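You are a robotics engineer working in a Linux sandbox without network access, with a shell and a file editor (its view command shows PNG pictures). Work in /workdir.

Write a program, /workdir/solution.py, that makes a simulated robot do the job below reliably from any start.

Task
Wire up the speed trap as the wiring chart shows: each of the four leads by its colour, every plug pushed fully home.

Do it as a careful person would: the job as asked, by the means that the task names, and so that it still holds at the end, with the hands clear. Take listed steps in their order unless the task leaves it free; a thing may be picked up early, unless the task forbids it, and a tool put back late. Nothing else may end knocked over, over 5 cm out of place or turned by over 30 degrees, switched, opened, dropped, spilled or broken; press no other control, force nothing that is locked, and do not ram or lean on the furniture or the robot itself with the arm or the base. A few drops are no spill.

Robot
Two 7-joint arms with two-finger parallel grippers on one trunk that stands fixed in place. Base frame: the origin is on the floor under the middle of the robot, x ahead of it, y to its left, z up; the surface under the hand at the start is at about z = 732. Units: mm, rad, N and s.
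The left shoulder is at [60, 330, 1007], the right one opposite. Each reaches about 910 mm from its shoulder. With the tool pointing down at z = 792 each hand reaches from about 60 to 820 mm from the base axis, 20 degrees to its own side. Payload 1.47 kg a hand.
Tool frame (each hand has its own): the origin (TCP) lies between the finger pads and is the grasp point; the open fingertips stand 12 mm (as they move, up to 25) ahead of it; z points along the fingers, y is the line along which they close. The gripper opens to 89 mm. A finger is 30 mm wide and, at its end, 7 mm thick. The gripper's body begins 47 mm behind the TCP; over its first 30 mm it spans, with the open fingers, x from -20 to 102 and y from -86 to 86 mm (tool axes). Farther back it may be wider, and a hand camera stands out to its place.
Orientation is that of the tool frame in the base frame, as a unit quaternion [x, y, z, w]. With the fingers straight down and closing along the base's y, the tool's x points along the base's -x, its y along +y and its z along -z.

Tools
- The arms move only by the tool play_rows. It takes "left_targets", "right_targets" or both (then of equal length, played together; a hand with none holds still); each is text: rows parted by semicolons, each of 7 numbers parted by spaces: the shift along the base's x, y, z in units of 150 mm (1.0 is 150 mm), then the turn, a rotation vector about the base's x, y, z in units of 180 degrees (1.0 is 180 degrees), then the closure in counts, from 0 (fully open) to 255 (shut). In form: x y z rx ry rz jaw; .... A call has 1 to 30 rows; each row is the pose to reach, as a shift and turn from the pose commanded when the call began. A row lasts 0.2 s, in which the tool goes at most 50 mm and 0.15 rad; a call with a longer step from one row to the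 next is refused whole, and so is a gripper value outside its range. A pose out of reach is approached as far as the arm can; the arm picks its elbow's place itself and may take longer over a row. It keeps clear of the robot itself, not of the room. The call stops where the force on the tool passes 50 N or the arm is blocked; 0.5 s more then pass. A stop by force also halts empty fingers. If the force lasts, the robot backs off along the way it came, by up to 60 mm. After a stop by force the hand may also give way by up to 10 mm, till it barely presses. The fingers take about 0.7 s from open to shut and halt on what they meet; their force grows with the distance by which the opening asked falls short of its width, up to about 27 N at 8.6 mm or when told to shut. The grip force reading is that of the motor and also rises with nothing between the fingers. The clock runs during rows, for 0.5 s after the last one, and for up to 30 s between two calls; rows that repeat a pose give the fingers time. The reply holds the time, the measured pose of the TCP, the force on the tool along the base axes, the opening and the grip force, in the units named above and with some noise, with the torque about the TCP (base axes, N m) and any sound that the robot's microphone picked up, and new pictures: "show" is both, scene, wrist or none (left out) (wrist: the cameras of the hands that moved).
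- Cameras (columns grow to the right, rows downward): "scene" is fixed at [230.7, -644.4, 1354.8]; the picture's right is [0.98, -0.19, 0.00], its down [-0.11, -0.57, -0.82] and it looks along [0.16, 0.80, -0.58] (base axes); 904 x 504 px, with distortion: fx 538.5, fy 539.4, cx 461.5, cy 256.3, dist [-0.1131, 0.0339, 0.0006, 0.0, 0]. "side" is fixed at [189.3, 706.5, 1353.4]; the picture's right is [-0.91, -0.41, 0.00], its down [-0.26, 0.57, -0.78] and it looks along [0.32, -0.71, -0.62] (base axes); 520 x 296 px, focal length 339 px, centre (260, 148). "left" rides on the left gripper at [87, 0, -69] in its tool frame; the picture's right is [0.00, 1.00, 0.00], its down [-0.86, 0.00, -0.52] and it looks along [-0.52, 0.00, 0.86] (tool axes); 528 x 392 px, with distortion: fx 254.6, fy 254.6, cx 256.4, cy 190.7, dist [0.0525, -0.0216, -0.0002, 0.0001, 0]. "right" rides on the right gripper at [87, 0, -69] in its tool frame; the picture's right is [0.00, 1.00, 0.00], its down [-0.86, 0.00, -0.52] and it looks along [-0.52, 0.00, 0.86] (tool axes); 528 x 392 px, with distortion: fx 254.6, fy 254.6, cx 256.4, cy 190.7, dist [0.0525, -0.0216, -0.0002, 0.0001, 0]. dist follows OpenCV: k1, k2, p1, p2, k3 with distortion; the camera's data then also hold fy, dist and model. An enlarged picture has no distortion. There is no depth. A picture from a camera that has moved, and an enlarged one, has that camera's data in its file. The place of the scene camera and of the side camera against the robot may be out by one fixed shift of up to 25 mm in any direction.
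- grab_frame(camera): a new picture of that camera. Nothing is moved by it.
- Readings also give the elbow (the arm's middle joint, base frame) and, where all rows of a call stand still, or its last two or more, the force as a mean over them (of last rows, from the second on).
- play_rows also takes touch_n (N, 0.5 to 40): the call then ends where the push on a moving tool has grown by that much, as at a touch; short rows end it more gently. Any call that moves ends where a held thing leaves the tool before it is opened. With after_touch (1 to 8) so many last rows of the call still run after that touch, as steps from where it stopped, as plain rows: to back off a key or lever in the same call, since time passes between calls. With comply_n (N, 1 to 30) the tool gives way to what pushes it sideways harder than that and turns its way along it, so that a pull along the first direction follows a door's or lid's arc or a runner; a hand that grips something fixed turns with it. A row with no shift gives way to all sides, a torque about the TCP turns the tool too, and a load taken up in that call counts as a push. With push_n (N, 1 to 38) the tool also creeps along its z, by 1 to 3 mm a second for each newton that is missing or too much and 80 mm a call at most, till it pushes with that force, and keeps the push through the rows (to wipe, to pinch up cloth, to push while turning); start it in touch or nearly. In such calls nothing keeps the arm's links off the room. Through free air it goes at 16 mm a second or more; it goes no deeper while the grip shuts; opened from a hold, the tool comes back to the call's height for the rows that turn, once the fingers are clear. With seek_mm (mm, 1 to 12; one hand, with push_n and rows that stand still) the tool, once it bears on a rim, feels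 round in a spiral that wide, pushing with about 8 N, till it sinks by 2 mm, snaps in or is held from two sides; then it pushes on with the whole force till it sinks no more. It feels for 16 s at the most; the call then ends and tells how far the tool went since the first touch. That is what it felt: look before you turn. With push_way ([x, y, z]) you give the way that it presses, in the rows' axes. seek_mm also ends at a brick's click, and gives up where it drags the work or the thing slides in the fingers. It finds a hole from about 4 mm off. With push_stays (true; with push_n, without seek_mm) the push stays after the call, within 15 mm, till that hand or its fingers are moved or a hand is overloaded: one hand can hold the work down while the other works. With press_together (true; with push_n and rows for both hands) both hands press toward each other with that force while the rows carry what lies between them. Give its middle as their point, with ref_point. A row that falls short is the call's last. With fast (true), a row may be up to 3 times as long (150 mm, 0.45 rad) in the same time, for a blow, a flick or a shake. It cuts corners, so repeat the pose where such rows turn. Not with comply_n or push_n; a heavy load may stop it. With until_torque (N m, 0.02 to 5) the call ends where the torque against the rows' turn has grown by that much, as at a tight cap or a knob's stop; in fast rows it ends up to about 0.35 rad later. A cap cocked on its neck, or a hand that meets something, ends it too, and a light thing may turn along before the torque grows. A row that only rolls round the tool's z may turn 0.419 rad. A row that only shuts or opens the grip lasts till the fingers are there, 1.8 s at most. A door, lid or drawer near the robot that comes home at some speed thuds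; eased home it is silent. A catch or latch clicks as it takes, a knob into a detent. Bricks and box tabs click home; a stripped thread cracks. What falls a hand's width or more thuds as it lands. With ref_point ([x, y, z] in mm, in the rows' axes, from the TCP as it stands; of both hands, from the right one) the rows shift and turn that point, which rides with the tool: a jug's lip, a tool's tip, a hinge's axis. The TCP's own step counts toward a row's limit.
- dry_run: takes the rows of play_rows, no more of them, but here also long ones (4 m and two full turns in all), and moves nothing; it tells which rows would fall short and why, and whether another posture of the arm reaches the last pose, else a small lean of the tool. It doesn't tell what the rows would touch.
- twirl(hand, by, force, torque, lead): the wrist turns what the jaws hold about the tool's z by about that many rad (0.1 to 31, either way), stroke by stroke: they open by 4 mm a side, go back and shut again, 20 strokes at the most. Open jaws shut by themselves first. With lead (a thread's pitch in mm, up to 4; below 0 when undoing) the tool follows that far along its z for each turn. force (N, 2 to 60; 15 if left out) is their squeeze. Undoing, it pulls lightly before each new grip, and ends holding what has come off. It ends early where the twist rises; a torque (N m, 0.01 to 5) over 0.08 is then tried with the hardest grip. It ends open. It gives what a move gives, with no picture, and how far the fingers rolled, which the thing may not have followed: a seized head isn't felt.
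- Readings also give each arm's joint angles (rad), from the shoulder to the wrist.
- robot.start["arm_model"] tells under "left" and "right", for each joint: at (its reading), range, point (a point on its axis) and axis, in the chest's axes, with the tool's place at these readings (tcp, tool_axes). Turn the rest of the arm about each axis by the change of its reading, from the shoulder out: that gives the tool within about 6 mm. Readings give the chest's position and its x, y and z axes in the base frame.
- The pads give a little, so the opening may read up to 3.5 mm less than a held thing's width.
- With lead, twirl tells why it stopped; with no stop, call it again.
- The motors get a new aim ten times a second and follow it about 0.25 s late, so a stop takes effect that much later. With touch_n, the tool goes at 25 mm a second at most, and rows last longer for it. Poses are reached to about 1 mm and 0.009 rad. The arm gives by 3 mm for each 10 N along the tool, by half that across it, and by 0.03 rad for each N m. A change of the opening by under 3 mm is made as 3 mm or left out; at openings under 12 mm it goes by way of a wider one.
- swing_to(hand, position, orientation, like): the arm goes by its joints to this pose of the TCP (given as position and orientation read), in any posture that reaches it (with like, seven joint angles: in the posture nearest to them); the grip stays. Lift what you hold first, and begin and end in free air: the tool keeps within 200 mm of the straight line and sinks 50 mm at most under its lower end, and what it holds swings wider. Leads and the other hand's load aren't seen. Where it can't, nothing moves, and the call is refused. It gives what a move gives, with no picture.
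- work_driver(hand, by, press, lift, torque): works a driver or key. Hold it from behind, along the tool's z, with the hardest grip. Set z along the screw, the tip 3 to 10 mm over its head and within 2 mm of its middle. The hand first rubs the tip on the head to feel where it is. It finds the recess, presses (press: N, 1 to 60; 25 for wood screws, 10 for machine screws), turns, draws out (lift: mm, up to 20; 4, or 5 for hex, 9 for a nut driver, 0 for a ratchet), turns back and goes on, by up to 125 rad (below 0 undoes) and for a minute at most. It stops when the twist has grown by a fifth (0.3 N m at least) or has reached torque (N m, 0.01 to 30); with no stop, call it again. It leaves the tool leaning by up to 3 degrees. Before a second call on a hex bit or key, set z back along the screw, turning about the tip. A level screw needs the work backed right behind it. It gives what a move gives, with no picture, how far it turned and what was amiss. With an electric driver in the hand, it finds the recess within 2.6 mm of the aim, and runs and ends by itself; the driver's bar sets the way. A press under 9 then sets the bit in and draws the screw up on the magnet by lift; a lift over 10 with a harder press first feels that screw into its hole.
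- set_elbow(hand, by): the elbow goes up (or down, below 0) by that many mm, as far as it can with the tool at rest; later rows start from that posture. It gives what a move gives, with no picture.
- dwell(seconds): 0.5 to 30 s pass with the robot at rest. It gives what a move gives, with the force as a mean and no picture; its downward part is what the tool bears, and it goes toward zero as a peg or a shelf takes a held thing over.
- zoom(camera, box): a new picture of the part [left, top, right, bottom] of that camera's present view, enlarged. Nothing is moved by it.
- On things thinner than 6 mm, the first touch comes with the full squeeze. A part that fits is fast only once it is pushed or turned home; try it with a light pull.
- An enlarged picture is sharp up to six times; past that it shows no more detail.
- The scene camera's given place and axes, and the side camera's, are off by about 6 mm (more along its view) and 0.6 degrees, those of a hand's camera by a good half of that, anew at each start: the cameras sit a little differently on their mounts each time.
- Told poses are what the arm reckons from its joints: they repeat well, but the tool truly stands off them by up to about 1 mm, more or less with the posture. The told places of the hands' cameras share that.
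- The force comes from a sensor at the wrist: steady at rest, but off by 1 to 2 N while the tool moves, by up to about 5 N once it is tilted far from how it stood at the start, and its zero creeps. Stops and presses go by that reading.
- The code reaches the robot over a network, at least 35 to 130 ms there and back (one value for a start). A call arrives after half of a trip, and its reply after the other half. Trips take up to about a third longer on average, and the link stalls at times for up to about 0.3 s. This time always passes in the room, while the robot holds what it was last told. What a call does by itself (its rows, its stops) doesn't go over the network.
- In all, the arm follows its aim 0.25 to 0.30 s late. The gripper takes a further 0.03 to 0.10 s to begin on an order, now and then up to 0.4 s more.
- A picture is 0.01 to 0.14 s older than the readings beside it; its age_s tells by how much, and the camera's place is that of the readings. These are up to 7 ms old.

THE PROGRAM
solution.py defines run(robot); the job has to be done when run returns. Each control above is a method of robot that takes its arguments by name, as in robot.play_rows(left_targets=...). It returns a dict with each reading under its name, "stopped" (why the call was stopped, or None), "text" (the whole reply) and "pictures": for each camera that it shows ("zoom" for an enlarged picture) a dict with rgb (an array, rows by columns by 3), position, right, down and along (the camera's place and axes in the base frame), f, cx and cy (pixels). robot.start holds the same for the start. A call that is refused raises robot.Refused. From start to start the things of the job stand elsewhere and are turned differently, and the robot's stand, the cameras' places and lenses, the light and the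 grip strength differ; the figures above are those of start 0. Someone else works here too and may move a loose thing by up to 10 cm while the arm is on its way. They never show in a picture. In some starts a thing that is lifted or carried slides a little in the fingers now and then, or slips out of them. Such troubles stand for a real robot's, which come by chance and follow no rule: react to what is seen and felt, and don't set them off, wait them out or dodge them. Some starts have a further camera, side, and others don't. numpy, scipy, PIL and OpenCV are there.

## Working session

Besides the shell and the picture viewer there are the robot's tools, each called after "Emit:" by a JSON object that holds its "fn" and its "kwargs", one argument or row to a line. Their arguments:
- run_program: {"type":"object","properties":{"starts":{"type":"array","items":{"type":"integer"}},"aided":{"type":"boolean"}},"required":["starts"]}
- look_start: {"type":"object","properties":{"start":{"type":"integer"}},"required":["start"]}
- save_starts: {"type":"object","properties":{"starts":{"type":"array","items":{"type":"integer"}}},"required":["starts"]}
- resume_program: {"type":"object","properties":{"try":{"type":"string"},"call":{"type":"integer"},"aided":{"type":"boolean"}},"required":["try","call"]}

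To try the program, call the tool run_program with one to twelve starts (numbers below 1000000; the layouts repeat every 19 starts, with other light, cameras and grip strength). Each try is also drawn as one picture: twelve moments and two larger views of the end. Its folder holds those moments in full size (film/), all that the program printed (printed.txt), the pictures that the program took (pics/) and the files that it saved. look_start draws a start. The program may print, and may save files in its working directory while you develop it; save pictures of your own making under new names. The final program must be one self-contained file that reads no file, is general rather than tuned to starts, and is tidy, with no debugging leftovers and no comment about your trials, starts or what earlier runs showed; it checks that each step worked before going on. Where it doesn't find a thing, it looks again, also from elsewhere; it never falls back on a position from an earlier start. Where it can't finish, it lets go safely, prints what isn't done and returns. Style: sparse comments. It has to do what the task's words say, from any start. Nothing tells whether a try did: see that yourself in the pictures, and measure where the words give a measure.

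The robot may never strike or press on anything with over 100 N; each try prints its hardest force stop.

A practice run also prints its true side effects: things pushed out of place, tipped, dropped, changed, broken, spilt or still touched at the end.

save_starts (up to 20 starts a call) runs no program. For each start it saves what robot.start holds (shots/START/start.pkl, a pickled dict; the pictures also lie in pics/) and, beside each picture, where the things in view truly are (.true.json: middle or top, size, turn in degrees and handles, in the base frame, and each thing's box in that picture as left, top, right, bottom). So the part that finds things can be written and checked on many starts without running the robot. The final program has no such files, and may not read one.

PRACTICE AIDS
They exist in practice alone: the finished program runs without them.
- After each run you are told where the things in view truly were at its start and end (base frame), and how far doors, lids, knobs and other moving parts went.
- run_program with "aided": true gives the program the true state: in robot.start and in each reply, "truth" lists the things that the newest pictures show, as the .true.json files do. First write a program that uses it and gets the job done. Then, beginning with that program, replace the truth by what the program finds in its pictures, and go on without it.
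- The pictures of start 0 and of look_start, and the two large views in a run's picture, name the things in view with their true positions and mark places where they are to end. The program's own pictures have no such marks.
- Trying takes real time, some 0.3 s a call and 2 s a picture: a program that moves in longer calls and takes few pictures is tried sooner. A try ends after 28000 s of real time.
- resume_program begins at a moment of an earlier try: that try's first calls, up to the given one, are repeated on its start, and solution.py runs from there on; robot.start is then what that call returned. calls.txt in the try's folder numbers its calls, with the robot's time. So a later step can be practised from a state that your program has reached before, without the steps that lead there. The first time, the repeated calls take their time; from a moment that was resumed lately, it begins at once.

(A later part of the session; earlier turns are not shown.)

View /workdir/ends_a.png

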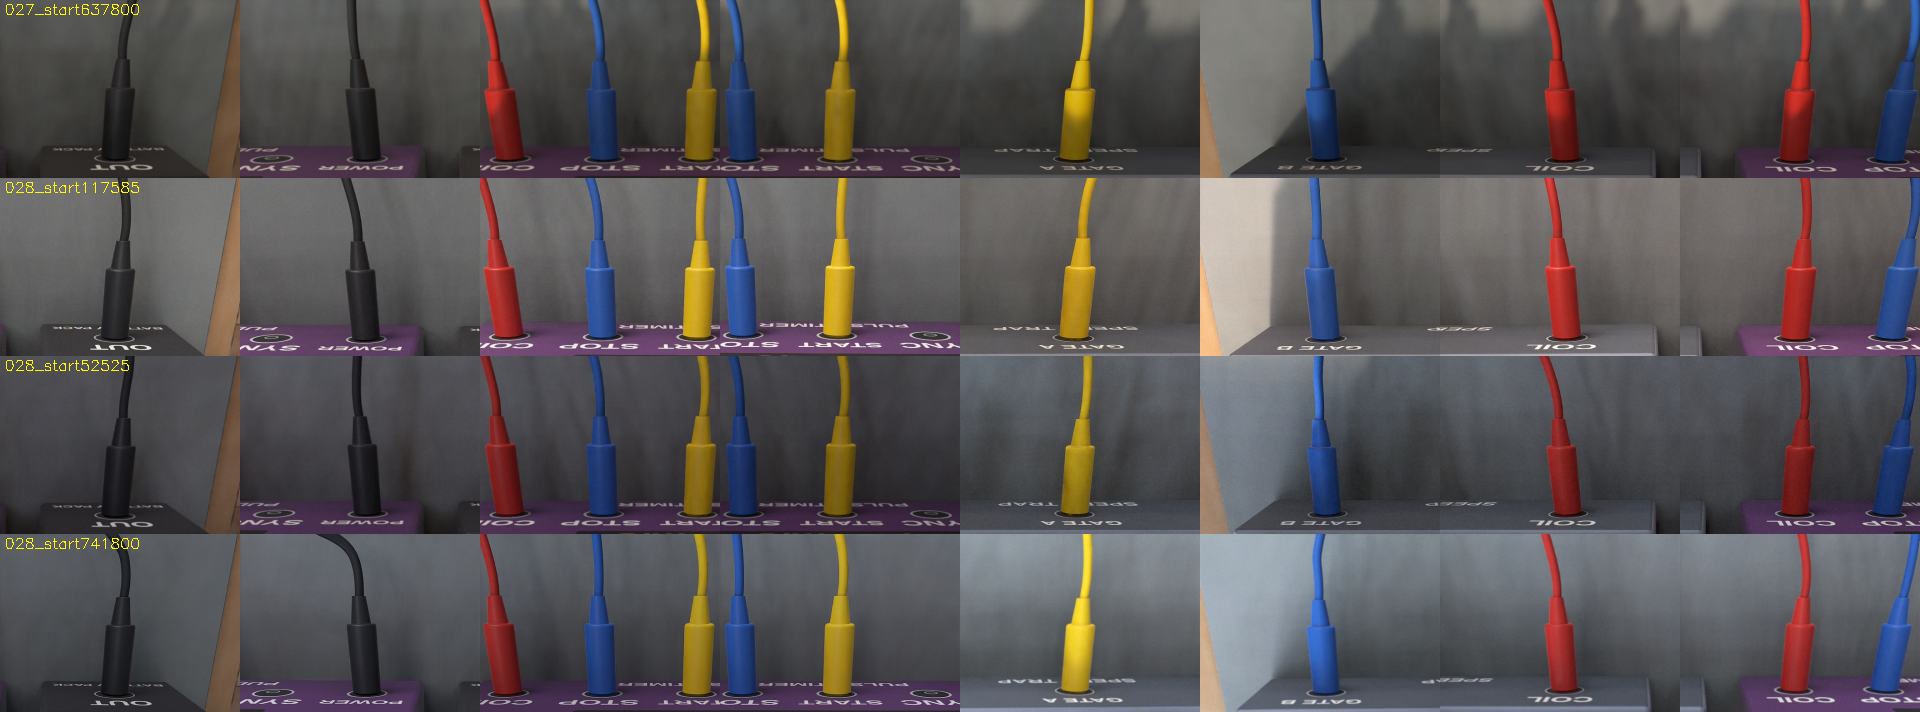

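View /workdir/runs/028_start52525/film.png

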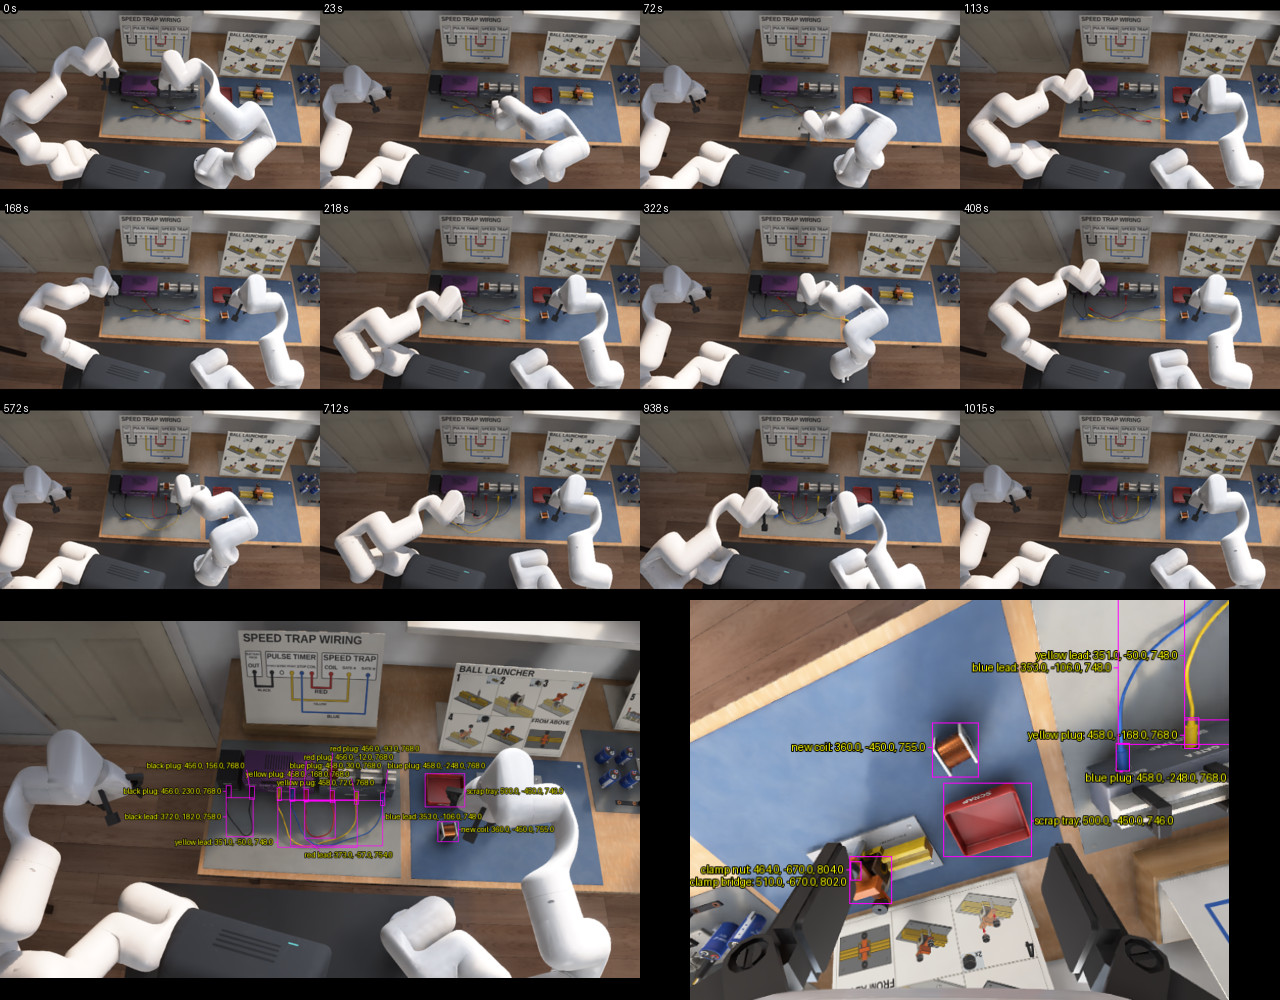

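```bash
cd /workdir && python - <<'E'
for r in ('028_start52525','028_start671155'):
    L=[l.split() for l in open(f'runs/{r}/calls.txt')]
    out=[];prev=0;line=''
    for n,t,_,k,*rest in L:
        t=float(t);d=t-prev;prev=t
        if k=='play_rows': line+=f' {d:.1f}'
        elif k=='zoom': line+=' Z'
        elif k=='dry_run':
            out.append(line);line=f'#{n}@{t:.0f} DRY'
        else: line+=' '+k[0].upper()
    out.append(line)
    print(r);print('\n'.join(out))
E
cat src/dbg.py | head -80; cat mk.sh final.sh
```

```text
028_start52525
 3.1 2.0 G 1.4 G 2.0 G 1.8 G 1.8 G 1.9 G 4.0 3.6 G 1.4 G 2.0 G 1.7 G 1.8 G 2.0 G 4.5 Z Z 1.8 Z Z 1.6 Z Z 14.7 2.7 1.4 2.3 2.7 2.4 2.7 1.3 2.6 2.7 2.8 Z Z 1.8 Z Z 1.8 Z Z 12.5
#56@95 DRY 2.4 1.6 4.2 3.1 6.7 2.0 Z Z 1.8 Z Z 1.9 Z Z 13.0
#72@132 DRY 2.7 Z 1.6 Z 1.6 2.6 0.8 1.7 3.0 4.2 2.3 2.0 0.8 0.7 0.8 0.8 0.8 0.8 0.7 0.8 0.8 0.8 0.8 0.8 0.8 1.4 1.4 4.4 2.2 Z Z 1.8 Z Z 1.9 Z Z 11.9
#111@192 DRY 3.0 1.8 2.1 1.6 2.7 4.4 3.0 1.4 6.7 3.4 Z Z 1.8 Z Z 1.9 Z Z 12.1
#131@238 DRY 3.0 Z 1.6 Z 1.6 2.4 0.8 1.6 2.9 8.0 2.3 2.2 0.8 0.8 0.8 0.7 0.8 0.8 0.8 0.8 0.8 0.8 0.7 0.8 0.8 0.8 0.8 1.3 1.4 4.4 3.0 Z Z 1.9 Z Z 1.6 Z Z 10.9
#172@301 DRY 2.8 Z 1.6 Z 1.5 2.6 0.8 1.6 3.0 6.8 2.3 2.3 0.8 0.8 0.8 0.8 0.7 0.8 0.8 0.8 0.8 0.8 0.7 0.8 1.4 1.4 4.4 2.8 Z Z 1.8 Z Z 1.6 Z Z 11.8
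#210@363 DRY 2.8 1.6 4.1 5.0 1.7 0.8 6.7 1.8 Z Z 1.6 Z Z 2.5 Z Z 11.2 S
#229@404 DRY 3.6 Z 1.6 Z 1.7 2.5 0.8 1.5 3.0 5.9 2.3 2.0 0.8 0.8 0.8 0.8 0.8 0.7 0.8 0.8 0.8 0.8 0.8 0.8 0.8 0.9 1.4 1.4 4.4 2.0 Z Z 1.8 Z Z 1.6 Z Z 7.2
#269@462 DRY 4.1 1.6 4.1 1.9 6.7 2.8 Z Z 1.8 Z Z 1.6 Z Z 6.9
#285@494 DRY 2.4 Z 1.5 Z 1.5 2.5 0.8 1.8 2.9 3.6 2.3 2.4 0.8 0.8 0.7 0.9 0.8 0.7 0.8 0.8 0.8 0.8 0.8 0.8 0.8 0.7 1.4 1.4 4.4 2.9 Z Z 1.8 Z Z 1.7 Z Z 9.5
#325@551 DRY 2.6 Z 1.6 Z 1.7 2.3 0.8 1.6 3.0 7.4 2.3 2.1 0.8 0.8 0.8 0.8 0.7 0.8 0.8 0.8 0.8 0.8 0.8 0.8 0.7 0.8 0.8 0.8 0.8 0.8 2.0 1.8 7.6 3.2 1.4 6.7 3.4 Z Z 1.6 Z Z 2.0 Z Z 10.5
#372@631 DRY 2.6 Z 1.6 Z 1.5 2.4 0.8 1.5 3.0 7.5 2.2 2.0 0.8 0.8 0.8 0.8 0.8 0.7 0.8 0.8 0.8 0.8 0.8 0.8 0.7 0.8 0.8 0.8 0.8 1.4 1.3 4.4 3.6 Z Z 1.8 Z Z 1.8 Z Z 7.2 S
#416@694 DRY 2.6 1.6 4.1 3.2 6.7 3.3 Z Z 2.5 Z Z 1.6 Z Z 7.8
#432@729 DRY 2.7 1.6 4.2 2.6 6.6 2.8 Z Z 1.8 Z Z 1.6 Z Z 8.1
#448@762 DRY 2.9 2.0 2.4 0.8 1.6 3.0 5.4 2.9 1.4 6.8 3.4 Z Z 1.8 Z Z 1.8 Z Z 10.4
#469@811 DRY 3.8 1.8 2.4 0.8 1.6 3.0 1.7 3.0 1.4 6.7 4.6 Z Z 1.8 Z Z 1.9 Z Z 9.4
#490@857 DRY 2.7 1.6 4.1 2.7 6.7 1.8 Z Z 1.6 Z Z 2.4 Z Z 8.0 S
#507@891 DRY 2.7 Z 1.6 Z 1.7 2.5 0.8 1.5 3.0 3.0 2.3 2.1 0.8 0.8 0.7 0.8 0.8 0.8 0.8 0.8 0.8 0.7 0.8 0.8 0.8 0.8 0.8 0.8 0.7 0.8 0.8 0.8 2.2 1.4 4.4 2.0 Z Z 1.8 Z Z 1.6 Z Z 6.9
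#553@948 DRY 3.4 Z 1.6 Z 1.6 2.4 0.8 1.6 3.0 5.0 2.2 1.9 0.8 0.8 0.8 0.8 0.8 0.7 0.8 0.8 0.8 0.8 0.7 0.8 0.8 0.8 0.8 1.4 1.4 4.4 2.5 S 2.5 Z Z 2.0 Z Z 3.5 2.6 Z Z 1.9 Z Z 3.6
028_start671155
 2.9 1.6 G 0.8 G 1.2 G 0.8 G 1.9 G 2.4 G 3.6 S 3.2 G 1.5 G 2.0 G 1.8 G 1.8 G 2.0 G 4.0 Z Z 1.8 Z Z 1.6 Z Z 14.0 S 2.5 1.4 2.6 2.7 2.6 3.3 1.4 2.3 3.3 3.0 Z Z 2.7 Z Z 1.6 Z Z 12.8
#58@104 DRY 2.8 Z 2.4 Z 1.8 2.5 0.9 1.6 2.9 4.2 2.3 2.1 0.9 0.8 0.8 0.8 0.8 0.8 0.8 0.8 0.8 0.8 0.8 0.9 0.7 1.5 1.4 4.4 2.4 Z Z 2.5 Z Z 1.8 Z Z 12.0 S
#98@167 DRY 2.4 1.6 4.1 4.0 6.7 2.4 Z Z 2.6 Z Z 1.6 Z Z 11.2
#114@205 DRY 2.3 1.6 4.1 4.0 6.7 3.2 Z Z 2.7 Z Z 1.6 Z Z 12.1
#130@244 DRY 4.4 Z 1.6 Z 1.5 2.7 0.8 1.6 3.8 3.2 2.3 2.1 0.8 0.8 0.8 0.8 0.8 0.8 0.9 0.8 0.8 0.8 0.8 0.8 0.8 0.8 0.8 1.4 1.4 4.6 3.1 Z Z 1.8 Z Z 1.6 Z Z 10.9
#171@306 DRY 3.0 Z 1.6 Z 1.7 2.5 0.8 1.6 3.1 5.1 2.2 2.2 0.9 0.7 0.9 0.8 0.8 0.8 0.8 0.8 0.8 0.8 0.8 0.8 0.8 1.4 1.5 4.4 3.2 Z Z 2.6 Z Z 1.6 Z Z 15.5
#210@372 DRY 3.4 1.6 4.4 2.6 6.7 3.4 Z Z 1.8 Z Z 1.7 Z Z 9.8
#226@408 DRY 2.7 Z 1.6 Z 1.7 2.3 0.8 1.6 3.1 6.6 2.3 2.2 0.8 0.8 0.8 0.8 0.9 0.8 0.8 0.8 0.8 0.8 0.8 0.8 1.4 1.4 4.4 2.3 Z Z 2.0 Z Z 1.6 Z Z 7.9
#264@464 DRY 2.6 Z 1.6 Z 1.5 2.3 0.8 1.9 3.0 8.1 2.3 2.6 0.8 0.8 0.8 0.8 0.8 0.8 0.8 0.8 0.8 0.8 0.8 0.8 0.9 1.4 1.4 4.4 2.2 Z Z 1.9 Z Z 1.6 Z Z 8.7
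#303@524 DRY 2.4 Z 1.6 Z 1.6 2.3 0.8 1.6 3.1 4.7 2.3 2.1 0.8 0.8 0.8 1.0 1.2 2.1 0.8 0.8 0.8 0.8 0.8 1.0 1.2 2.6 0.8 0.8 0.8 0.8 0.8 0.8 0.8 0.8 0.8 0.8 0.8 0.9 0.8 0.8 0.8 0.8 0.8 2.0 1.7 4.9 3.4 1.4 6.8 3.1 Z Z 1.6 Z Z 2.4 Z Z 7.6 S
#364@612 DRY 2.2 Z 1.6 Z 1.5 2.5 0.9 1.6 3.0 4.8 2.3 2.2 0.8 0.8 0.8 1.0 1.3 2.1 0.9 0.8 0.8 0.8 0.8 1.0 1.2 2.4 0.8 0.8 0.8 0.8 0.8 0.8 0.8 0.8 0.8 0.9 0.7 0.9 0.8 0.8 0.8 0.8 0.8 0.8 0.8 1.4 1.4 4.5 2.2 Z Z 1.8 Z Z 1.6 Z Z 6.7
#423@687 DRY 2.3 1.6 4.2 1.6 6.7 2.4 Z Z 1.8 Z Z 1.7 Z Z 6.4
#439@716 DRY 2.2 Z 1.6 Z 1.5 2.5 0.8 1.6 3.0 4.2 2.3 2.1 0.8 0.8 0.8 0.8 0.8 0.9 0.8 0.8 0.8 0.8 0.8 0.8 0.8 1.4 1.4 4.4 2.4 Z Z 2.6 Z Z 1.6 Z Z 6.6
#478@771 DRY 4.1 1.6 4.2 4.0 7.5 2.9 Z Z 1.8 Z Z 1.6 Z Z 6.8
#494@806 DRY 2.6 Z 1.6 Z 1.6 2.3 0.8 1.6 3.0 6.3 2.2 2.1 0.8 0.8 0.8 0.8 0.8 0.9 0.8 0.8 0.8 0.9 0.8 0.8 0.8 0.8 0.8 0.8 1.4 1.6 4.4 2.1 2.7 Z Z 2.0 Z Z 2.7 3.0 Z Z 2.2 Z Z 3.9


import pickle, time  #DBG
def dbg(*a):  #DBG
    print(*a, file=open("log.txt", "a"))  #DBG
def dbg_move(h, goal, o):  #DBG
    dbg("   ", h.name[0], np.round(goal[0], 1), "off", np.round(h.at - goal[0], 1), round(angle_between(goal[1], h.axes), 3), "w", h.opening, h.squeeze, "F", h.force, "j7", h.joints[6], (o["stopped"] or "")[:110], "t", o["clock"], [l for l in o["text"].split("\n") if not l.startswith(("left", "right", "chest", "clock", "stop"))] or "")  #DBG
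_N = [0]  #DBG
def dbg_save(tag, **data):  #DBG
    _N[0] += 1  #DBG
    pickle.dump(data, open(f"d{_N[0]:03d}_{tag}.pkl", "wb"))  #DBG
    dbg(f"saved d{_N[0]:03d}_{tag}")  #DBG
def dbg_views(views):  #DBG
    return [dict(vars(v)) for v in views]  #DBG
def dbg_leads(b, seen):  #DBG
    for c, l in b.leads.items():  #DBG
        dbg("  ", c, round(float(l.score), 1), len(l.cable) * 3, *[p and (("HOME", round(float(seen.likeness(c, p.shoulder[None], p.way[None])[0]), 2)) if k < l.homed else (np.round(p.point(-14.0)).astype(int).tolist(), round(np.degrees(heading(p.way))), round(p.score, 2))) for k, p in enumerate(l.plugs)])  #DBG
    pickle.dump({c: (l.cable, [p and vars(p) for p in l.plugs], l.homed) for c, l in b.leads.items()}, open(f"d{_N[0]:03d}_leads.pkl", "wb"))  #DBG
#!/bin/bash
cd /workdir; cat src/[a-z]_*.py src/dbg.py $1 > solution.py; python3 -m py_compile solution.py
#!/bin/bash
cd /workdir; cat src/[a-z]_*.py | grep -v "#DBG" > solution.py; python3 -m py_compile solution.py
```

```bash
cd /workdir && cat > probe.py <<'E'
def run(robot):
    print(robot.start["text"])
    print("stopped:", robot.start["stopped"])
    for name in ("left", "right"):
        robot.grab_frame(camera=name)
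E
cp probe.py solution.py; sed -n '325,366p' runs/028_start52525/calls.txt | tr '\n' '|'; echo; sed -n '507,546p' runs/028_start52525/calls.txt | tr '\n' '|'
```

```text
325 550.8 s dry_run|326 553.4 s play_rows|327 553.4 s zoom|328 555.0 s play_rows|329 555.1 s zoom|330 556.8 s play_rows|331 559.1 s play_rows|332 559.9 s play_rows|333 561.5 s play_rows|334 564.5 s play_rows|335 571.9 s play_rows|336 574.2 s play_rows|337 576.3 s play_rows|338 577.1 s play_rows|339 577.9 s play_rows|340 578.7 s play_rows|341 579.5 s play_rows|342 580.2 s play_rows|343 581.0 s play_rows|344 581.8 s play_rows|345 582.6 s play_rows|346 583.4 s play_rows|347 584.2 s play_rows|348 585.0 s play_rows|349 585.8 s play_rows|350 586.5 s play_rows|351 587.3 s play_rows|352 588.1 s play_rows|353 588.9 s play_rows|354 589.7 s play_rows|355 590.5 s play_rows|356 592.5 s play_rows|357 594.3 s play_rows|358 601.9 s play_rows|359 605.1 s play_rows|360 606.5 s play_rows|361 613.2 s play_rows|362 616.6 s play_rows|363 616.7 s zoom|364 616.8 s zoom|365 618.4 s play_rows|366 618.4 s zoom|
507 890.6 s dry_run|508 893.3 s play_rows|509 893.4 s zoom|510 895.0 s play_rows|511 895.0 s zoom|512 896.7 s play_rows|513 899.2 s play_rows|514 900.0 s play_rows|515 901.5 s play_rows|516 904.5 s play_rows|517 907.5 s play_rows|518 909.8 s play_rows|519 911.9 s play_rows|520 912.7 s play_rows|521 913.5 s play_rows|522 914.2 s play_rows|523 915.0 s play_rows|524 915.8 s play_rows|525 916.6 s play_rows|526 917.4 s play_rows|527 918.2 s play_rows|528 919.0 s play_rows|529 919.7 s play_rows|530 920.5 s play_rows|531 921.3 s play_rows|532 922.1 s play_rows|533 922.9 s play_rows|534 923.7 s play_rows|535 924.5 s play_rows|536 925.2 s play_rows|537 926.0 s play_rows|538 926.8 s play_rows|539 927.6 s play_rows|540 929.8 s play_rows|541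 931.2 s play_rows|542 935.6 s play_rows|543 937.6 s play_rows|544 937.6 s zoom|545 937.7 s zoom|546 939.5 s play_rows|
```

Emit:
{"fn": "resume_program", "kwargs": {
  "try": "runs/028_start52525",
  "call": 352
}}

```text
start 52525: the program ran to its end; ended at 588 s after 2 calls; force stops 0; side effects: st yellow lead b is still touched; picture: runs/029_start52525/film.png
truly, at the start (base frame, mm): yellow lead middle [364.0, -123.0, 735.0]; yellow plug middle [394.0, 99.0, 738.0], turned 176.0 degrees; yellow plug middle [331.0, -347.0, 738.0], turned -13.0 degrees; blue lead middle [365.0, -63.0, 735.0]; blue plug middle [316.0, 167.0, 738.0], turned 15.0 degrees; blue plug middle [415.0, -294.0, 738.0], turned 162.0 degrees; red lead middle [363.0, -94.0, 736.0]; red plug middle [444.0, 37.0, 738.0], turned 150.0 degrees; red plug middle [320.0, -239.0, 738.0], turned 0.0 degrees; black lead middle [413.0, 23.0, 736.0]; black plug middle [438.0, 177.0, 738.0], turned -10.0 degrees; black plug middle [403.0, -132.0, 738.0], turned 178.0 degrees; wiring chart middle [782.0, -14.0, 923.0], turned -89.0 degrees
truly, at the end (base frame, mm): yellow lead middle [317.0, -56.0, 741.0]; yellow plug middle [343.0, 139.0, 738.0], turned 160.0 degrees; yellow plug middle [453.0, -168.0, 767.0], turned 106.0 degrees; blue lead middle [352.0, -74.0, 741.0]; blue plug middle [314.0, 158.0, 738.0], turned 6.0 degrees; blue plug middle [458.0, -248.0, 768.0], turned 102.0 degrees; red lead middle [372.0, -55.0, 757.0]; red plug middle [456.0, -12.0, 768.0], turned -90.0 degrees; red plug middle [456.0, -93.0, 768.0], turned -81.0 degrees; black lead middle [372.0, 182.0, 758.0]; black plug middle [456.0, 230.0, 768.0], turned -89.0 degrees; black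 plug middle [456.0, 156.0, 768.0], turned -91.0 degrees; scrap tray middle [500.0, -450.0, 746.0], turned -90.0 degrees; new coil middle [360.0, -450.0, 755.0], turned -82.0 degrees; wiring chart middle [782.0, -14.0, 923.0], turned -89.0 degrees
clock: 588.1
left_position: [318.6, 439.1, 1020.0]
left_orientation: [-0.199, 0.98, 0.003, 0.001]
left_contact_force: [-0.1, -0.7, 0.6]
left_ft_torque: [0.08, -0.01, 0.01]
left_gripper_width: 88.9
left_finger_force: 0.0
left_joint angles: [0.208, -0.785, -0.44, 2.473, -0.314, 1.412, -2.803]
left_elbow: [-105.2, 388.1, 1248.0]
right_position: [443.8, -167.8, 787.3]
right_orientation: [-0.002, 1.0, -0.001, -0.006]
right_contact_force: [-2.6, 1.7, -5.7]
right_ft_torque: [-0.06, 0.28, 0.03]
right_gripper_width: 11.9
right_finger_force: 23.5
right_joint angles: [0.939, 0.192, -0.527, 2.429, 0.187, 0.567, -2.887]
right_elbow: [141.0, -264.9, 1285.8]
right joints allow a turn about the tool's z of: [6.283, -0.175]
chest position: [0.0, -0.1, 1007.2]
chest axes: [[1.0, 0.0, 0.0], [0.0, 1.0, 0.0], [0.0, 0.0, 1.0]]
stopped: None
```

Emit:
{"fn": "resume_program", "kwargs": {
  "try": "runs/028_start52525",
  "call": 355
}}

```text
start 52525: the program ran to its end; ended at 591 s after 2 calls; force stops 0; side effects: st yellow lead b is still touched; picture: runs/030_start52525/film.png
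truly, at the start (base frame, mm): yellow lead middle [364.0, -123.0, 735.0]; yellow plug middle [394.0, 99.0, 738.0], turned 176.0 degrees; yellow plug middle [331.0, -347.0, 738.0], turned -13.0 degrees; blue lead middle [365.0, -63.0, 735.0]; blue plug middle [316.0, 167.0, 738.0], turned 15.0 degrees; blue plug middle [415.0, -294.0, 738.0], turned 162.0 degrees; red lead middle [363.0, -94.0, 736.0]; red plug middle [444.0, 37.0, 738.0], turned 150.0 degrees; red plug middle [320.0, -239.0, 738.0], turned 0.0 degrees; black lead middle [413.0, 23.0, 736.0]; black plug middle [438.0, 177.0, 738.0], turned -10.0 degrees; black plug middle [403.0, -132.0, 738.0], turned 178.0 degrees; wiring chart middle [782.0, -14.0, 923.0], turned -89.0 degrees
truly, at the end (base frame, mm): yellow lead middle [317.0, -56.0, 741.0]; yellow plug middle [343.0, 139.0, 738.0], turned 160.0 degrees; yellow plug middle [453.0, -168.0, 767.0], turned 109.0 degrees; blue lead middle [352.0, -74.0, 741.0]; blue plug middle [314.0, 158.0, 738.0], turned 6.0 degrees; blue plug middle [458.0, -248.0, 768.0], turned 102.0 degrees; red lead middle [372.0, -55.0, 757.0]; red plug middle [456.0, -12.0, 768.0], turned -90.0 degrees; red plug middle [456.0, -93.0, 768.0], turned -81.0 degrees; black lead middle [372.0, 182.0, 758.0]; black plug middle [456.0, 230.0, 768.0], turned -89.0 degrees; black plug middle [456.0, 156.0, 768.0], turned -91.0 degrees; scrap tray middle [500.0, -450.0, 746.0], turned -90.0 degrees; new coil middle [360.0, -450.0, 755.0], turned -82.0 degrees; wiring chart middle [782.0, -14.0, 923.0], turned -89.0 degrees
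clock: 590.5
left_position: [318.5, 439.1, 1020.1]
left_orientation: [-0.199, 0.98, 0.003, 0.001]
left_contact_force: [-0.3, -0.8, 0.7]
left_ft_torque: [0.11, -0.03, 0.0]
left_gripper_width: 88.9
left_finger_force: 0.0
left_joint angles: [0.208, -0.785, -0.438, 2.473, -0.314, 1.412, -2.803]
left_elbow: [-105.2, 388.1, 1248.0]
right_position: [443.7, -167.8, 787.1]
right_orientation: [-0.002, 1.0, 0.0, -0.004]
right_contact_force: [-2.5, 0.6, -2.9]
right_ft_torque: [-0.06, 0.17, 0.0]
right_gripper_width: 11.9
right_finger_force: 23.5
right_joint angles: [0.939, 0.188, -0.527, 2.435, 0.185, 0.557, -2.882]
right_elbow: [140.0, -264.9, 1285.8]
right joints allow a turn about the tool's z of: [6.283, -0.175]
chest position: [0.0, -0.1, 1007.2]
chest axes: [[1.0, 0.0, 0.0], [0.0, 1.0, 0.0], [0.0, 0.0, 1.0]]
stopped: None
```

Emit:
{"fn": "resume_program", "kwargs": {
  "try": "runs/028_start52525",
  "call": 344
}}

```text
start 52525: the program ran to its end; ended at 582 s after 2 calls; force stops 0; side effects: st yellow lead b is still touched; picture: runs/031_start52525/film.png
truly, at the start (base frame, mm): yellow lead middle [364.0, -123.0, 735.0]; yellow plug middle [394.0, 99.0, 738.0], turned 176.0 degrees; yellow plug middle [331.0, -347.0, 738.0], turned -13.0 degrees; blue lead middle [365.0, -63.0, 735.0]; blue plug middle [316.0, 167.0, 738.0], turned 15.0 degrees; blue plug middle [415.0, -294.0, 738.0], turned 162.0 degrees; red lead middle [363.0, -94.0, 736.0]; red plug middle [444.0, 37.0, 738.0], turned 150.0 degrees; red plug middle [320.0, -239.0, 738.0], turned 0.0 degrees; black lead middle [413.0, 23.0, 736.0]; black plug middle [438.0, 177.0, 738.0], turned -10.0 degrees; black plug middle [403.0, -132.0, 738.0], turned 178.0 degrees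; wiring chart middle [782.0, -14.0, 923.0], turned -89.0 degrees
truly, at the end (base frame, mm): yellow lead middle [316.0, -56.0, 740.0]; yellow plug middle [343.0, 139.0, 738.0], turned 160.0 degrees; yellow plug middle [451.0, -168.0, 766.0], turned 125.0 degrees; blue lead middle [352.0, -74.0, 741.0]; blue plug middle [314.0, 158.0, 738.0], turned 7.0 degrees; blue plug middle [458.0, -248.0, 768.0], turned 102.0 degrees; red lead middle [372.0, -55.0, 757.0]; red plug middle [456.0, -12.0, 768.0], turned -90.0 degrees; red plug middle [456.0, -93.0, 768.0], turned -81.0 degrees; black lead middle [372.0, 182.0, 758.0]; black plug middle [456.0, 230.0, 768.0], turned -89.0 degrees; black plug middle [456.0, 156.0, 768.0], turned -91.0 degrees; scrap tray middle [500.0, -450.0, 746.0], turned -90.0 degrees; new coil middle [360.0, -450.0, 755.0], turned -82.0 degrees; wiring chart middle [782.0, -14.0, 923.0], turned -89.0 degrees
clock: 581.8
left_position: [318.3, 439.1, 1020.1]
left_orientation: [-0.199, 0.98, 0.003, 0.001]
left_contact_force: [-0.2, -0.7, 0.5]
left_ft_torque: [0.09, -0.03, 0.0]
left_gripper_width: 88.9
left_finger_force: 0.0
left_joint angles: [0.208, -0.785, -0.438, 2.473, -0.314, 1.412, -2.803]
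left_elbow: [-105.2, 388.1, 1248.0]
right_position: [441.7, -167.7, 785.8]
right_orientation: [-0.002, 1.0, -0.001, -0.009]
right_contact_force: [-12.4, 1.1, 1.8]
right_ft_torque: [-0.04, 0.23, -0.05]
right_gripper_width: 12.2
right_finger_force: 23.5
right_joint angles: [0.946, 0.194, -0.532, 2.431, 0.194, 0.567, -2.892]
right_elbow: [141.0, -263.9, 1285.8]
right joints allow a turn about the tool's z of: [6.283, -0.175]
chest position: [-0.3, -0.1, 1007.2]
chest axes: [[1.0, 0.0, 0.0003], [0.0, 1.0, 0.0], [-0.0003, 0.0, 1.0]]
stopped: None
```

Emit:
{"fn": "resume_program", "kwargs": {
  "try": "runs/028_start52525",
  "call": 494
}}

```text
start 52525: the program ran to its end; ended at 870 s after 2 calls; force stops 0; side effects: st blue lead is still touched; picture: runs/032_start52525/film.png
truly, at the start (base frame, mm): yellow lead middle [364.0, -123.0, 735.0]; yellow plug middle [394.0, 99.0, 738.0], turned 176.0 degrees; yellow plug middle [331.0, -347.0, 738.0], turned -13.0 degrees; blue lead middle [365.0, -63.0, 735.0]; blue plug middle [316.0, 167.0, 738.0], turned 15.0 degrees; blue plug middle [415.0, -294.0, 738.0], turned 162.0 degrees; red lead middle [363.0, -94.0, 736.0]; red plug middle [444.0, 37.0, 738.0], turned 150.0 degrees; red plug middle [320.0, -239.0, 738.0], turned 0.0 degrees; black lead middle [413.0, 23.0, 736.0]; black plug middle [438.0, 177.0, 738.0], turned -10.0 degrees; black plug middle [403.0, -132.0, 738.0], turned 178.0 degrees; wiring chart middle [782.0, -14.0, 923.0], turned -89.0 degrees
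truly, at the end (base frame, mm): yellow lead middle [335.0, -67.0, 743.0]; yellow plug middle [370.0, 121.0, 738.0], turned -8.0 degrees; yellow plug middle [458.0, -168.0, 768.0], turned 95.0 degrees; blue lead middle [348.0, -118.0, 743.0]; blue plug middle [345.0, 67.0, 740.0], turned -149.0 degrees; blue plug middle [458.0, -248.0, 768.0], turned 104.0 degrees; red lead middle [374.0, -64.0, 754.0]; red plug middle [456.0, -12.0, 768.0], turned -90.0 degrees; red plug middle [456.0, -93.0, 768.0], turned -83.0 degrees; black lead middle [372.0, 182.0, 758.0]; black plug middle [456.0, 230.0, 768.0], turned -89.0 degrees; black plug middle [456.0, 156.0, 768.0], turned -91.0 degrees; new coil middle [360.0, -450.0, 755.0], turned -82.0 degrees; scrap tray middle [500.0, -450.0, 746.0], turned -90.0 degrees; clamp nut middle [464.0, -670.0, 804.0], turned -90.0 degrees; clamp bridge middle [510.0, -670.0, 802.0], turned -90.0 degrees
clock: 869.9
left_position: [382.7, 19.0, 759.5]
left_orientation: [0.001, 1.0, 0.004, -0.004]
left_contact_force: [0.1, 1.3, 4.3]
left_ft_torque: [0.11, 0.09, 0.01]
left_gripper_width: 0.0
left_finger_force: 19.6
left_joint angles: [0.672, 0.318, 0.091, 2.32, -0.052, 0.518, -2.339]
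left_elbow: [166.8, 238.1, 1269.0]
right_position: [321.0, -439.7, 1019.6]
right_orientation: [0.203, 0.979, -0.003, -0.001]
right_contact_force: [-0.2, 0.5, -0.3]
right_ft_torque: [-0.06, -0.02, -0.01]
right_gripper_width: 88.9
right_finger_force: 0.1
right_joint angles: [0.775, -1.072, -0.738, 2.423, -0.641, 1.642, -2.419]
right_elbow: [-86.0, -521.9, 1180.8]
left joints allow a turn about the tool's z of: [1.396, -6.109]
chest position: [-0.1, -0.1, 1007.2]
chest axes: [[1.0, 0.0, 0.0001], [0.0, 1.0, 0.0], [-0.0001, 0.0, 1.0]]
stopped: None
```

```bash
cd /workdir && cat > logwrap.py <<'E'


_run = run


def run(robot):
    import traceback
    log = open("calls_log.txt", "w")
    plain = robot.play_rows

    class Spy:
        def __getattr__(self, key):
            return getattr(robot, key)

        def play_rows(self, **kw):
            reply = plain(**kw)
            who = [f.name for f in traceback.extract_stack()[-7:-1] if f.name not in ("move", "go", "run", "step")]
            hands = [h for h in ("left", "right") if h + "_targets" in kw]
            extra = [l for l in reply["text"].split("\n") if not l.startswith(("left", "right", "chest", "clock", "stop"))]
            print(reply["clock"], "/".join(who[-3:]), *[(h[0], reply[h + "_position"], reply[h + "_contact_force"], reply[h + "_gripper_width"]) for h in hands],
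                  reply["stopped"] or "", extra or "", file=log, flush=True)
            return reply

    _run(Spy())
E
cat final_v1.py logwrap.py > solution.py && python -m py_compile solution.py; grep -l -i "force on\|passed 50\|50 N" runs/021_*/log.txt; grep -h -i "50 N\|force" runs/021_*/log.txt | cut -c1-330 | head
```

```text
runs/021_start310485/log.txt
runs/021_start318456/log.txt
runs/021_start36491/log.txt
runs/021_start446806/log.txt
runs/021_start580170/log.txt
runs/021_start660376/log.txt
runs/021_start776015/log.txt
runs/021_start808476/log.txt
runs/021_start812279/log.txt
runs/021_start860112/log.txt
runs/021_start921689/log.txt
runs/021_start924036/log.txt
    l [-80. 130.  17.] off [ 0.6 -0.5  8.2] 0.006 w 20.0 0.0 F [ 0.19998502 -0.10002995  0.4       ] j7 -2.806 stopped in row 9 (left hand): the force on the tool changed by as much as was asked; the commanded pose now li t 59.8 
    r [-80. 130.  17.] off [0.4 0.5 8.6] 0.002 w 19.6 0.3 F [ 0.1999996  -0.00040089  0.3       ] j7 -2.194 stopped in row 9 (right hand): the force on the tool changed by as much as was asked; the commanded pose now l t 71.9 
    l [-114.    65.6   21. ] off [0.  0.2 4.4] 0.005 w 19.6 0.1 F [ 1.99999995e-01 -4.43759424e-05  4.00000000e-01] j7 -0.714 stopped in row 10 (left hand): the force on the tool changed by as much as was asked; the commanded pose now l t 103.2 
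    l [-21.  158.1  56.5] off [-9.8  0.1 -0.6] 0.004 w 12.4 21.7 F [-0.20004437 -0.19995562  0.        ] j7 -2.857 stopped in row 8 (left hand): the force on the tool changed by as much as was asked; the commanded pose now li t 118.8 
    r [-100.1  -81.6   21. ] off [-0.1  0.6  4.4] 0.001 w 20.4 0.1 F [-0.2990812   0.50055013  0.4       ] j7 -0.925 stopped in row 10 (right hand): the force on the tool changed by as much as was asked; the commanded pose now  t 165.8 
    r [-21.   84.1  56.6] off [-12.    0.1  -0.6] 0.007 w 12.0 22.0 F [-0.19908137  0.50036647 -0.9       ] j7 -2.044 stopped in row 6 (right hand): the force on the tool changed by as much as was asked; the commanded pose now l t 183.2 
    r [-152.7 -126.2   21. ] off [ 1.1 -0.2  4.4] 0.005 w 14.0 0.2 F [0.  0.  0.2] j7 -0.398 stopped in row 10 (right hand): the force on the tool changed by as much as was asked; the commanded pose now  t 233.0 
    l [-89.8 -49.8  21. ] off [0.3 0.1 4.5] 0.006 w 20.0 0.0 F [ 1.99999995e-01 -4.43759424e-05  8.00000000e-01] j7 -0.599 stopped in row 9 (left hand): the force on the tool changed by as much as was asked; the commanded pose now li t 282.1 
    l [-20.9 -84.   56.5] off [-10.6   0.1  -0.9] 0.008 w 12.4 22.3 F [-0.40002218 -0.09991125 -0.6       ] j7 -1.977 stopped in row 8 (left hand): the force on the tool changed by as much as was asked; the commanded pose now li t 296.1 
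    r [-159.6 -312.2   21. ] off [0.3 0.4 4.3] 0.004 w 20.4 0.1 F [0.10018349 0.09981617 0.3       ] j7 -1.03 stopped in row 9 (right hand): the force on the tool changed by as much as was asked; the commanded pose now l t 338.4 
```

Emit:
{"fn": "run_program", "kwargs": {
  "starts": [52525,671155]
}}

```text
start 52525: the program ran to its end; ended at 841 s after 508 calls; force stops 0; side effects: none; picture: runs/033_start52525/film.png
truly, at the start (base frame, mm): yellow lead middle [364.0, -123.0, 735.0]; yellow plug middle [394.0, 99.0, 738.0], turned 176.0 degrees; yellow plug middle [331.0, -347.0, 738.0], turned -13.0 degrees; blue lead middle [365.0, -63.0, 735.0]; blue plug middle [316.0, 167.0, 738.0], turned 15.0 degrees; blue plug middle [415.0, -294.0, 738.0], turned 162.0 degrees; red lead middle [363.0, -94.0, 736.0]; red plug middle [444.0, 37.0, 738.0], turned 150.0 degrees; red plug middle [320.0, -239.0, 738.0], turned 0.0 degrees; black lead middle [413.0, 23.0, 736.0]; black plug middle [438.0, 177.0, 738.0], turned -10.0 degrees; black plug middle [403.0, -132.0, 738.0], turned 178.0 degrees; wiring chart middle [782.0, -14.0, 923.0], turned -89.0 degrees
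truly, at the end (base frame, mm): yellow lead middle [351.0, -52.0, 748.0]; yellow plug middle [458.0, 72.0, 768.0], turned -89.0 degrees; yellow plug middle [458.0, -168.0, 768.0], turned 94.0 degrees; blue lead middle [353.0, -102.0, 747.0]; blue plug middle [458.0, 30.0, 768.0], turned -88.0 degrees; blue plug middle [458.0, -248.0, 768.0], turned -111.0 degrees; red lead middle [373.0, -56.0, 755.0]; red plug middle [456.0, -12.0, 768.0], turned -91.0 degrees; red plug middle [456.0, -93.0, 768.0], turned 95.0 degrees; black lead middle [372.0, 182.0, 757.0]; black plug middle [456.0, 230.0, 768.0], turned -90.0 degrees; black plug middle [456.0, 156.0, 768.0], turned -88.0 degrees; new coil middle [360.0, -450.0, 755.0], turned -82.0 degrees; scrap tray middle [500.0, -450.0, 746.0], turned -90.0 degrees; clamp nut middle [464.0, -670.0, 804.0], turned -90.0 degrees; clamp bridge middle [510.0, -670.0, 802.0], turned -90.0 degrees
Trying again: the cable is caught.
All four leads are plugged in.

start 671155: the program ran to its end; ended at 905 s after 547 calls; force stops 0; side effects: none; picture: runs/033_start671155/film.png
truly, at the start (base frame, mm): yellow lead middle [228.0, 80.0, 735.0]; yellow plug middle [219.0, 308.0, 738.0], turned 9.0 degrees; yellow plug middle [238.0, -148.0, 738.0], turned 21.0 degrees; blue lead middle [394.0, 5.0, 737.0]; blue plug middle [442.0, 234.0, 738.0], turned -2.0 degrees; blue plug middle [344.0, -225.0, 737.0], turned -160.0 degrees; red lead middle [387.0, 32.0, 735.0]; red plug middle [343.0, 181.0, 738.0], turned -169.0 degrees; red plug middle [432.0, -118.0, 738.0], turned 27.0 degrees; black lead middle [421.0, 161.0, 735.0]; black plug middle [397.0, 314.0, 738.0], turned 32.0 degrees; black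 plug middle [438.0, 6.0, 738.0], turned 169.0 degrees; wiring chart middle [793.0, 95.0, 923.0], turned -90.0 degrees
truly, at the end (base frame, mm): yellow lead middle [351.0, 51.0, 749.0]; yellow plug middle [458.0, 172.0, 768.0], turned -90.0 degrees; yellow plug middle [458.0, -68.0, 768.0], turned -100.0 degrees; blue lead middle [354.0, -6.0, 750.0]; blue plug middle [458.0, 130.0, 768.0], turned 93.0 degrees; blue plug middle [458.0, -148.0, 768.0], turned 89.0 degrees; red lead middle [372.0, 46.0, 752.0]; red plug middle [456.0, 88.0, 768.0], turned -98.0 degrees; red plug middle [456.0, 7.0, 768.0], turned -88.0 degrees; black lead middle [373.0, 295.0, 756.0]; black plug middle [456.0, 330.0, 768.0], turned 93.0 degrees; black plug middle [456.0, 256.0, 768.0], turned -87.0 degrees; new coil middle [360.0, -350.0, 755.0], turned -82.0 degrees; clamp nut middle [464.0, -570.0, 804.0], turned -90.0 degrees; clamp bridge middle [510.0, -570.0, 802.0], turned -90.0 degrees; burnt coil middle [510.0, -570.0, 765.0], turned -90.0 degrees
Trying again: the plug didn't go home.
All four leads are plugged in.
```

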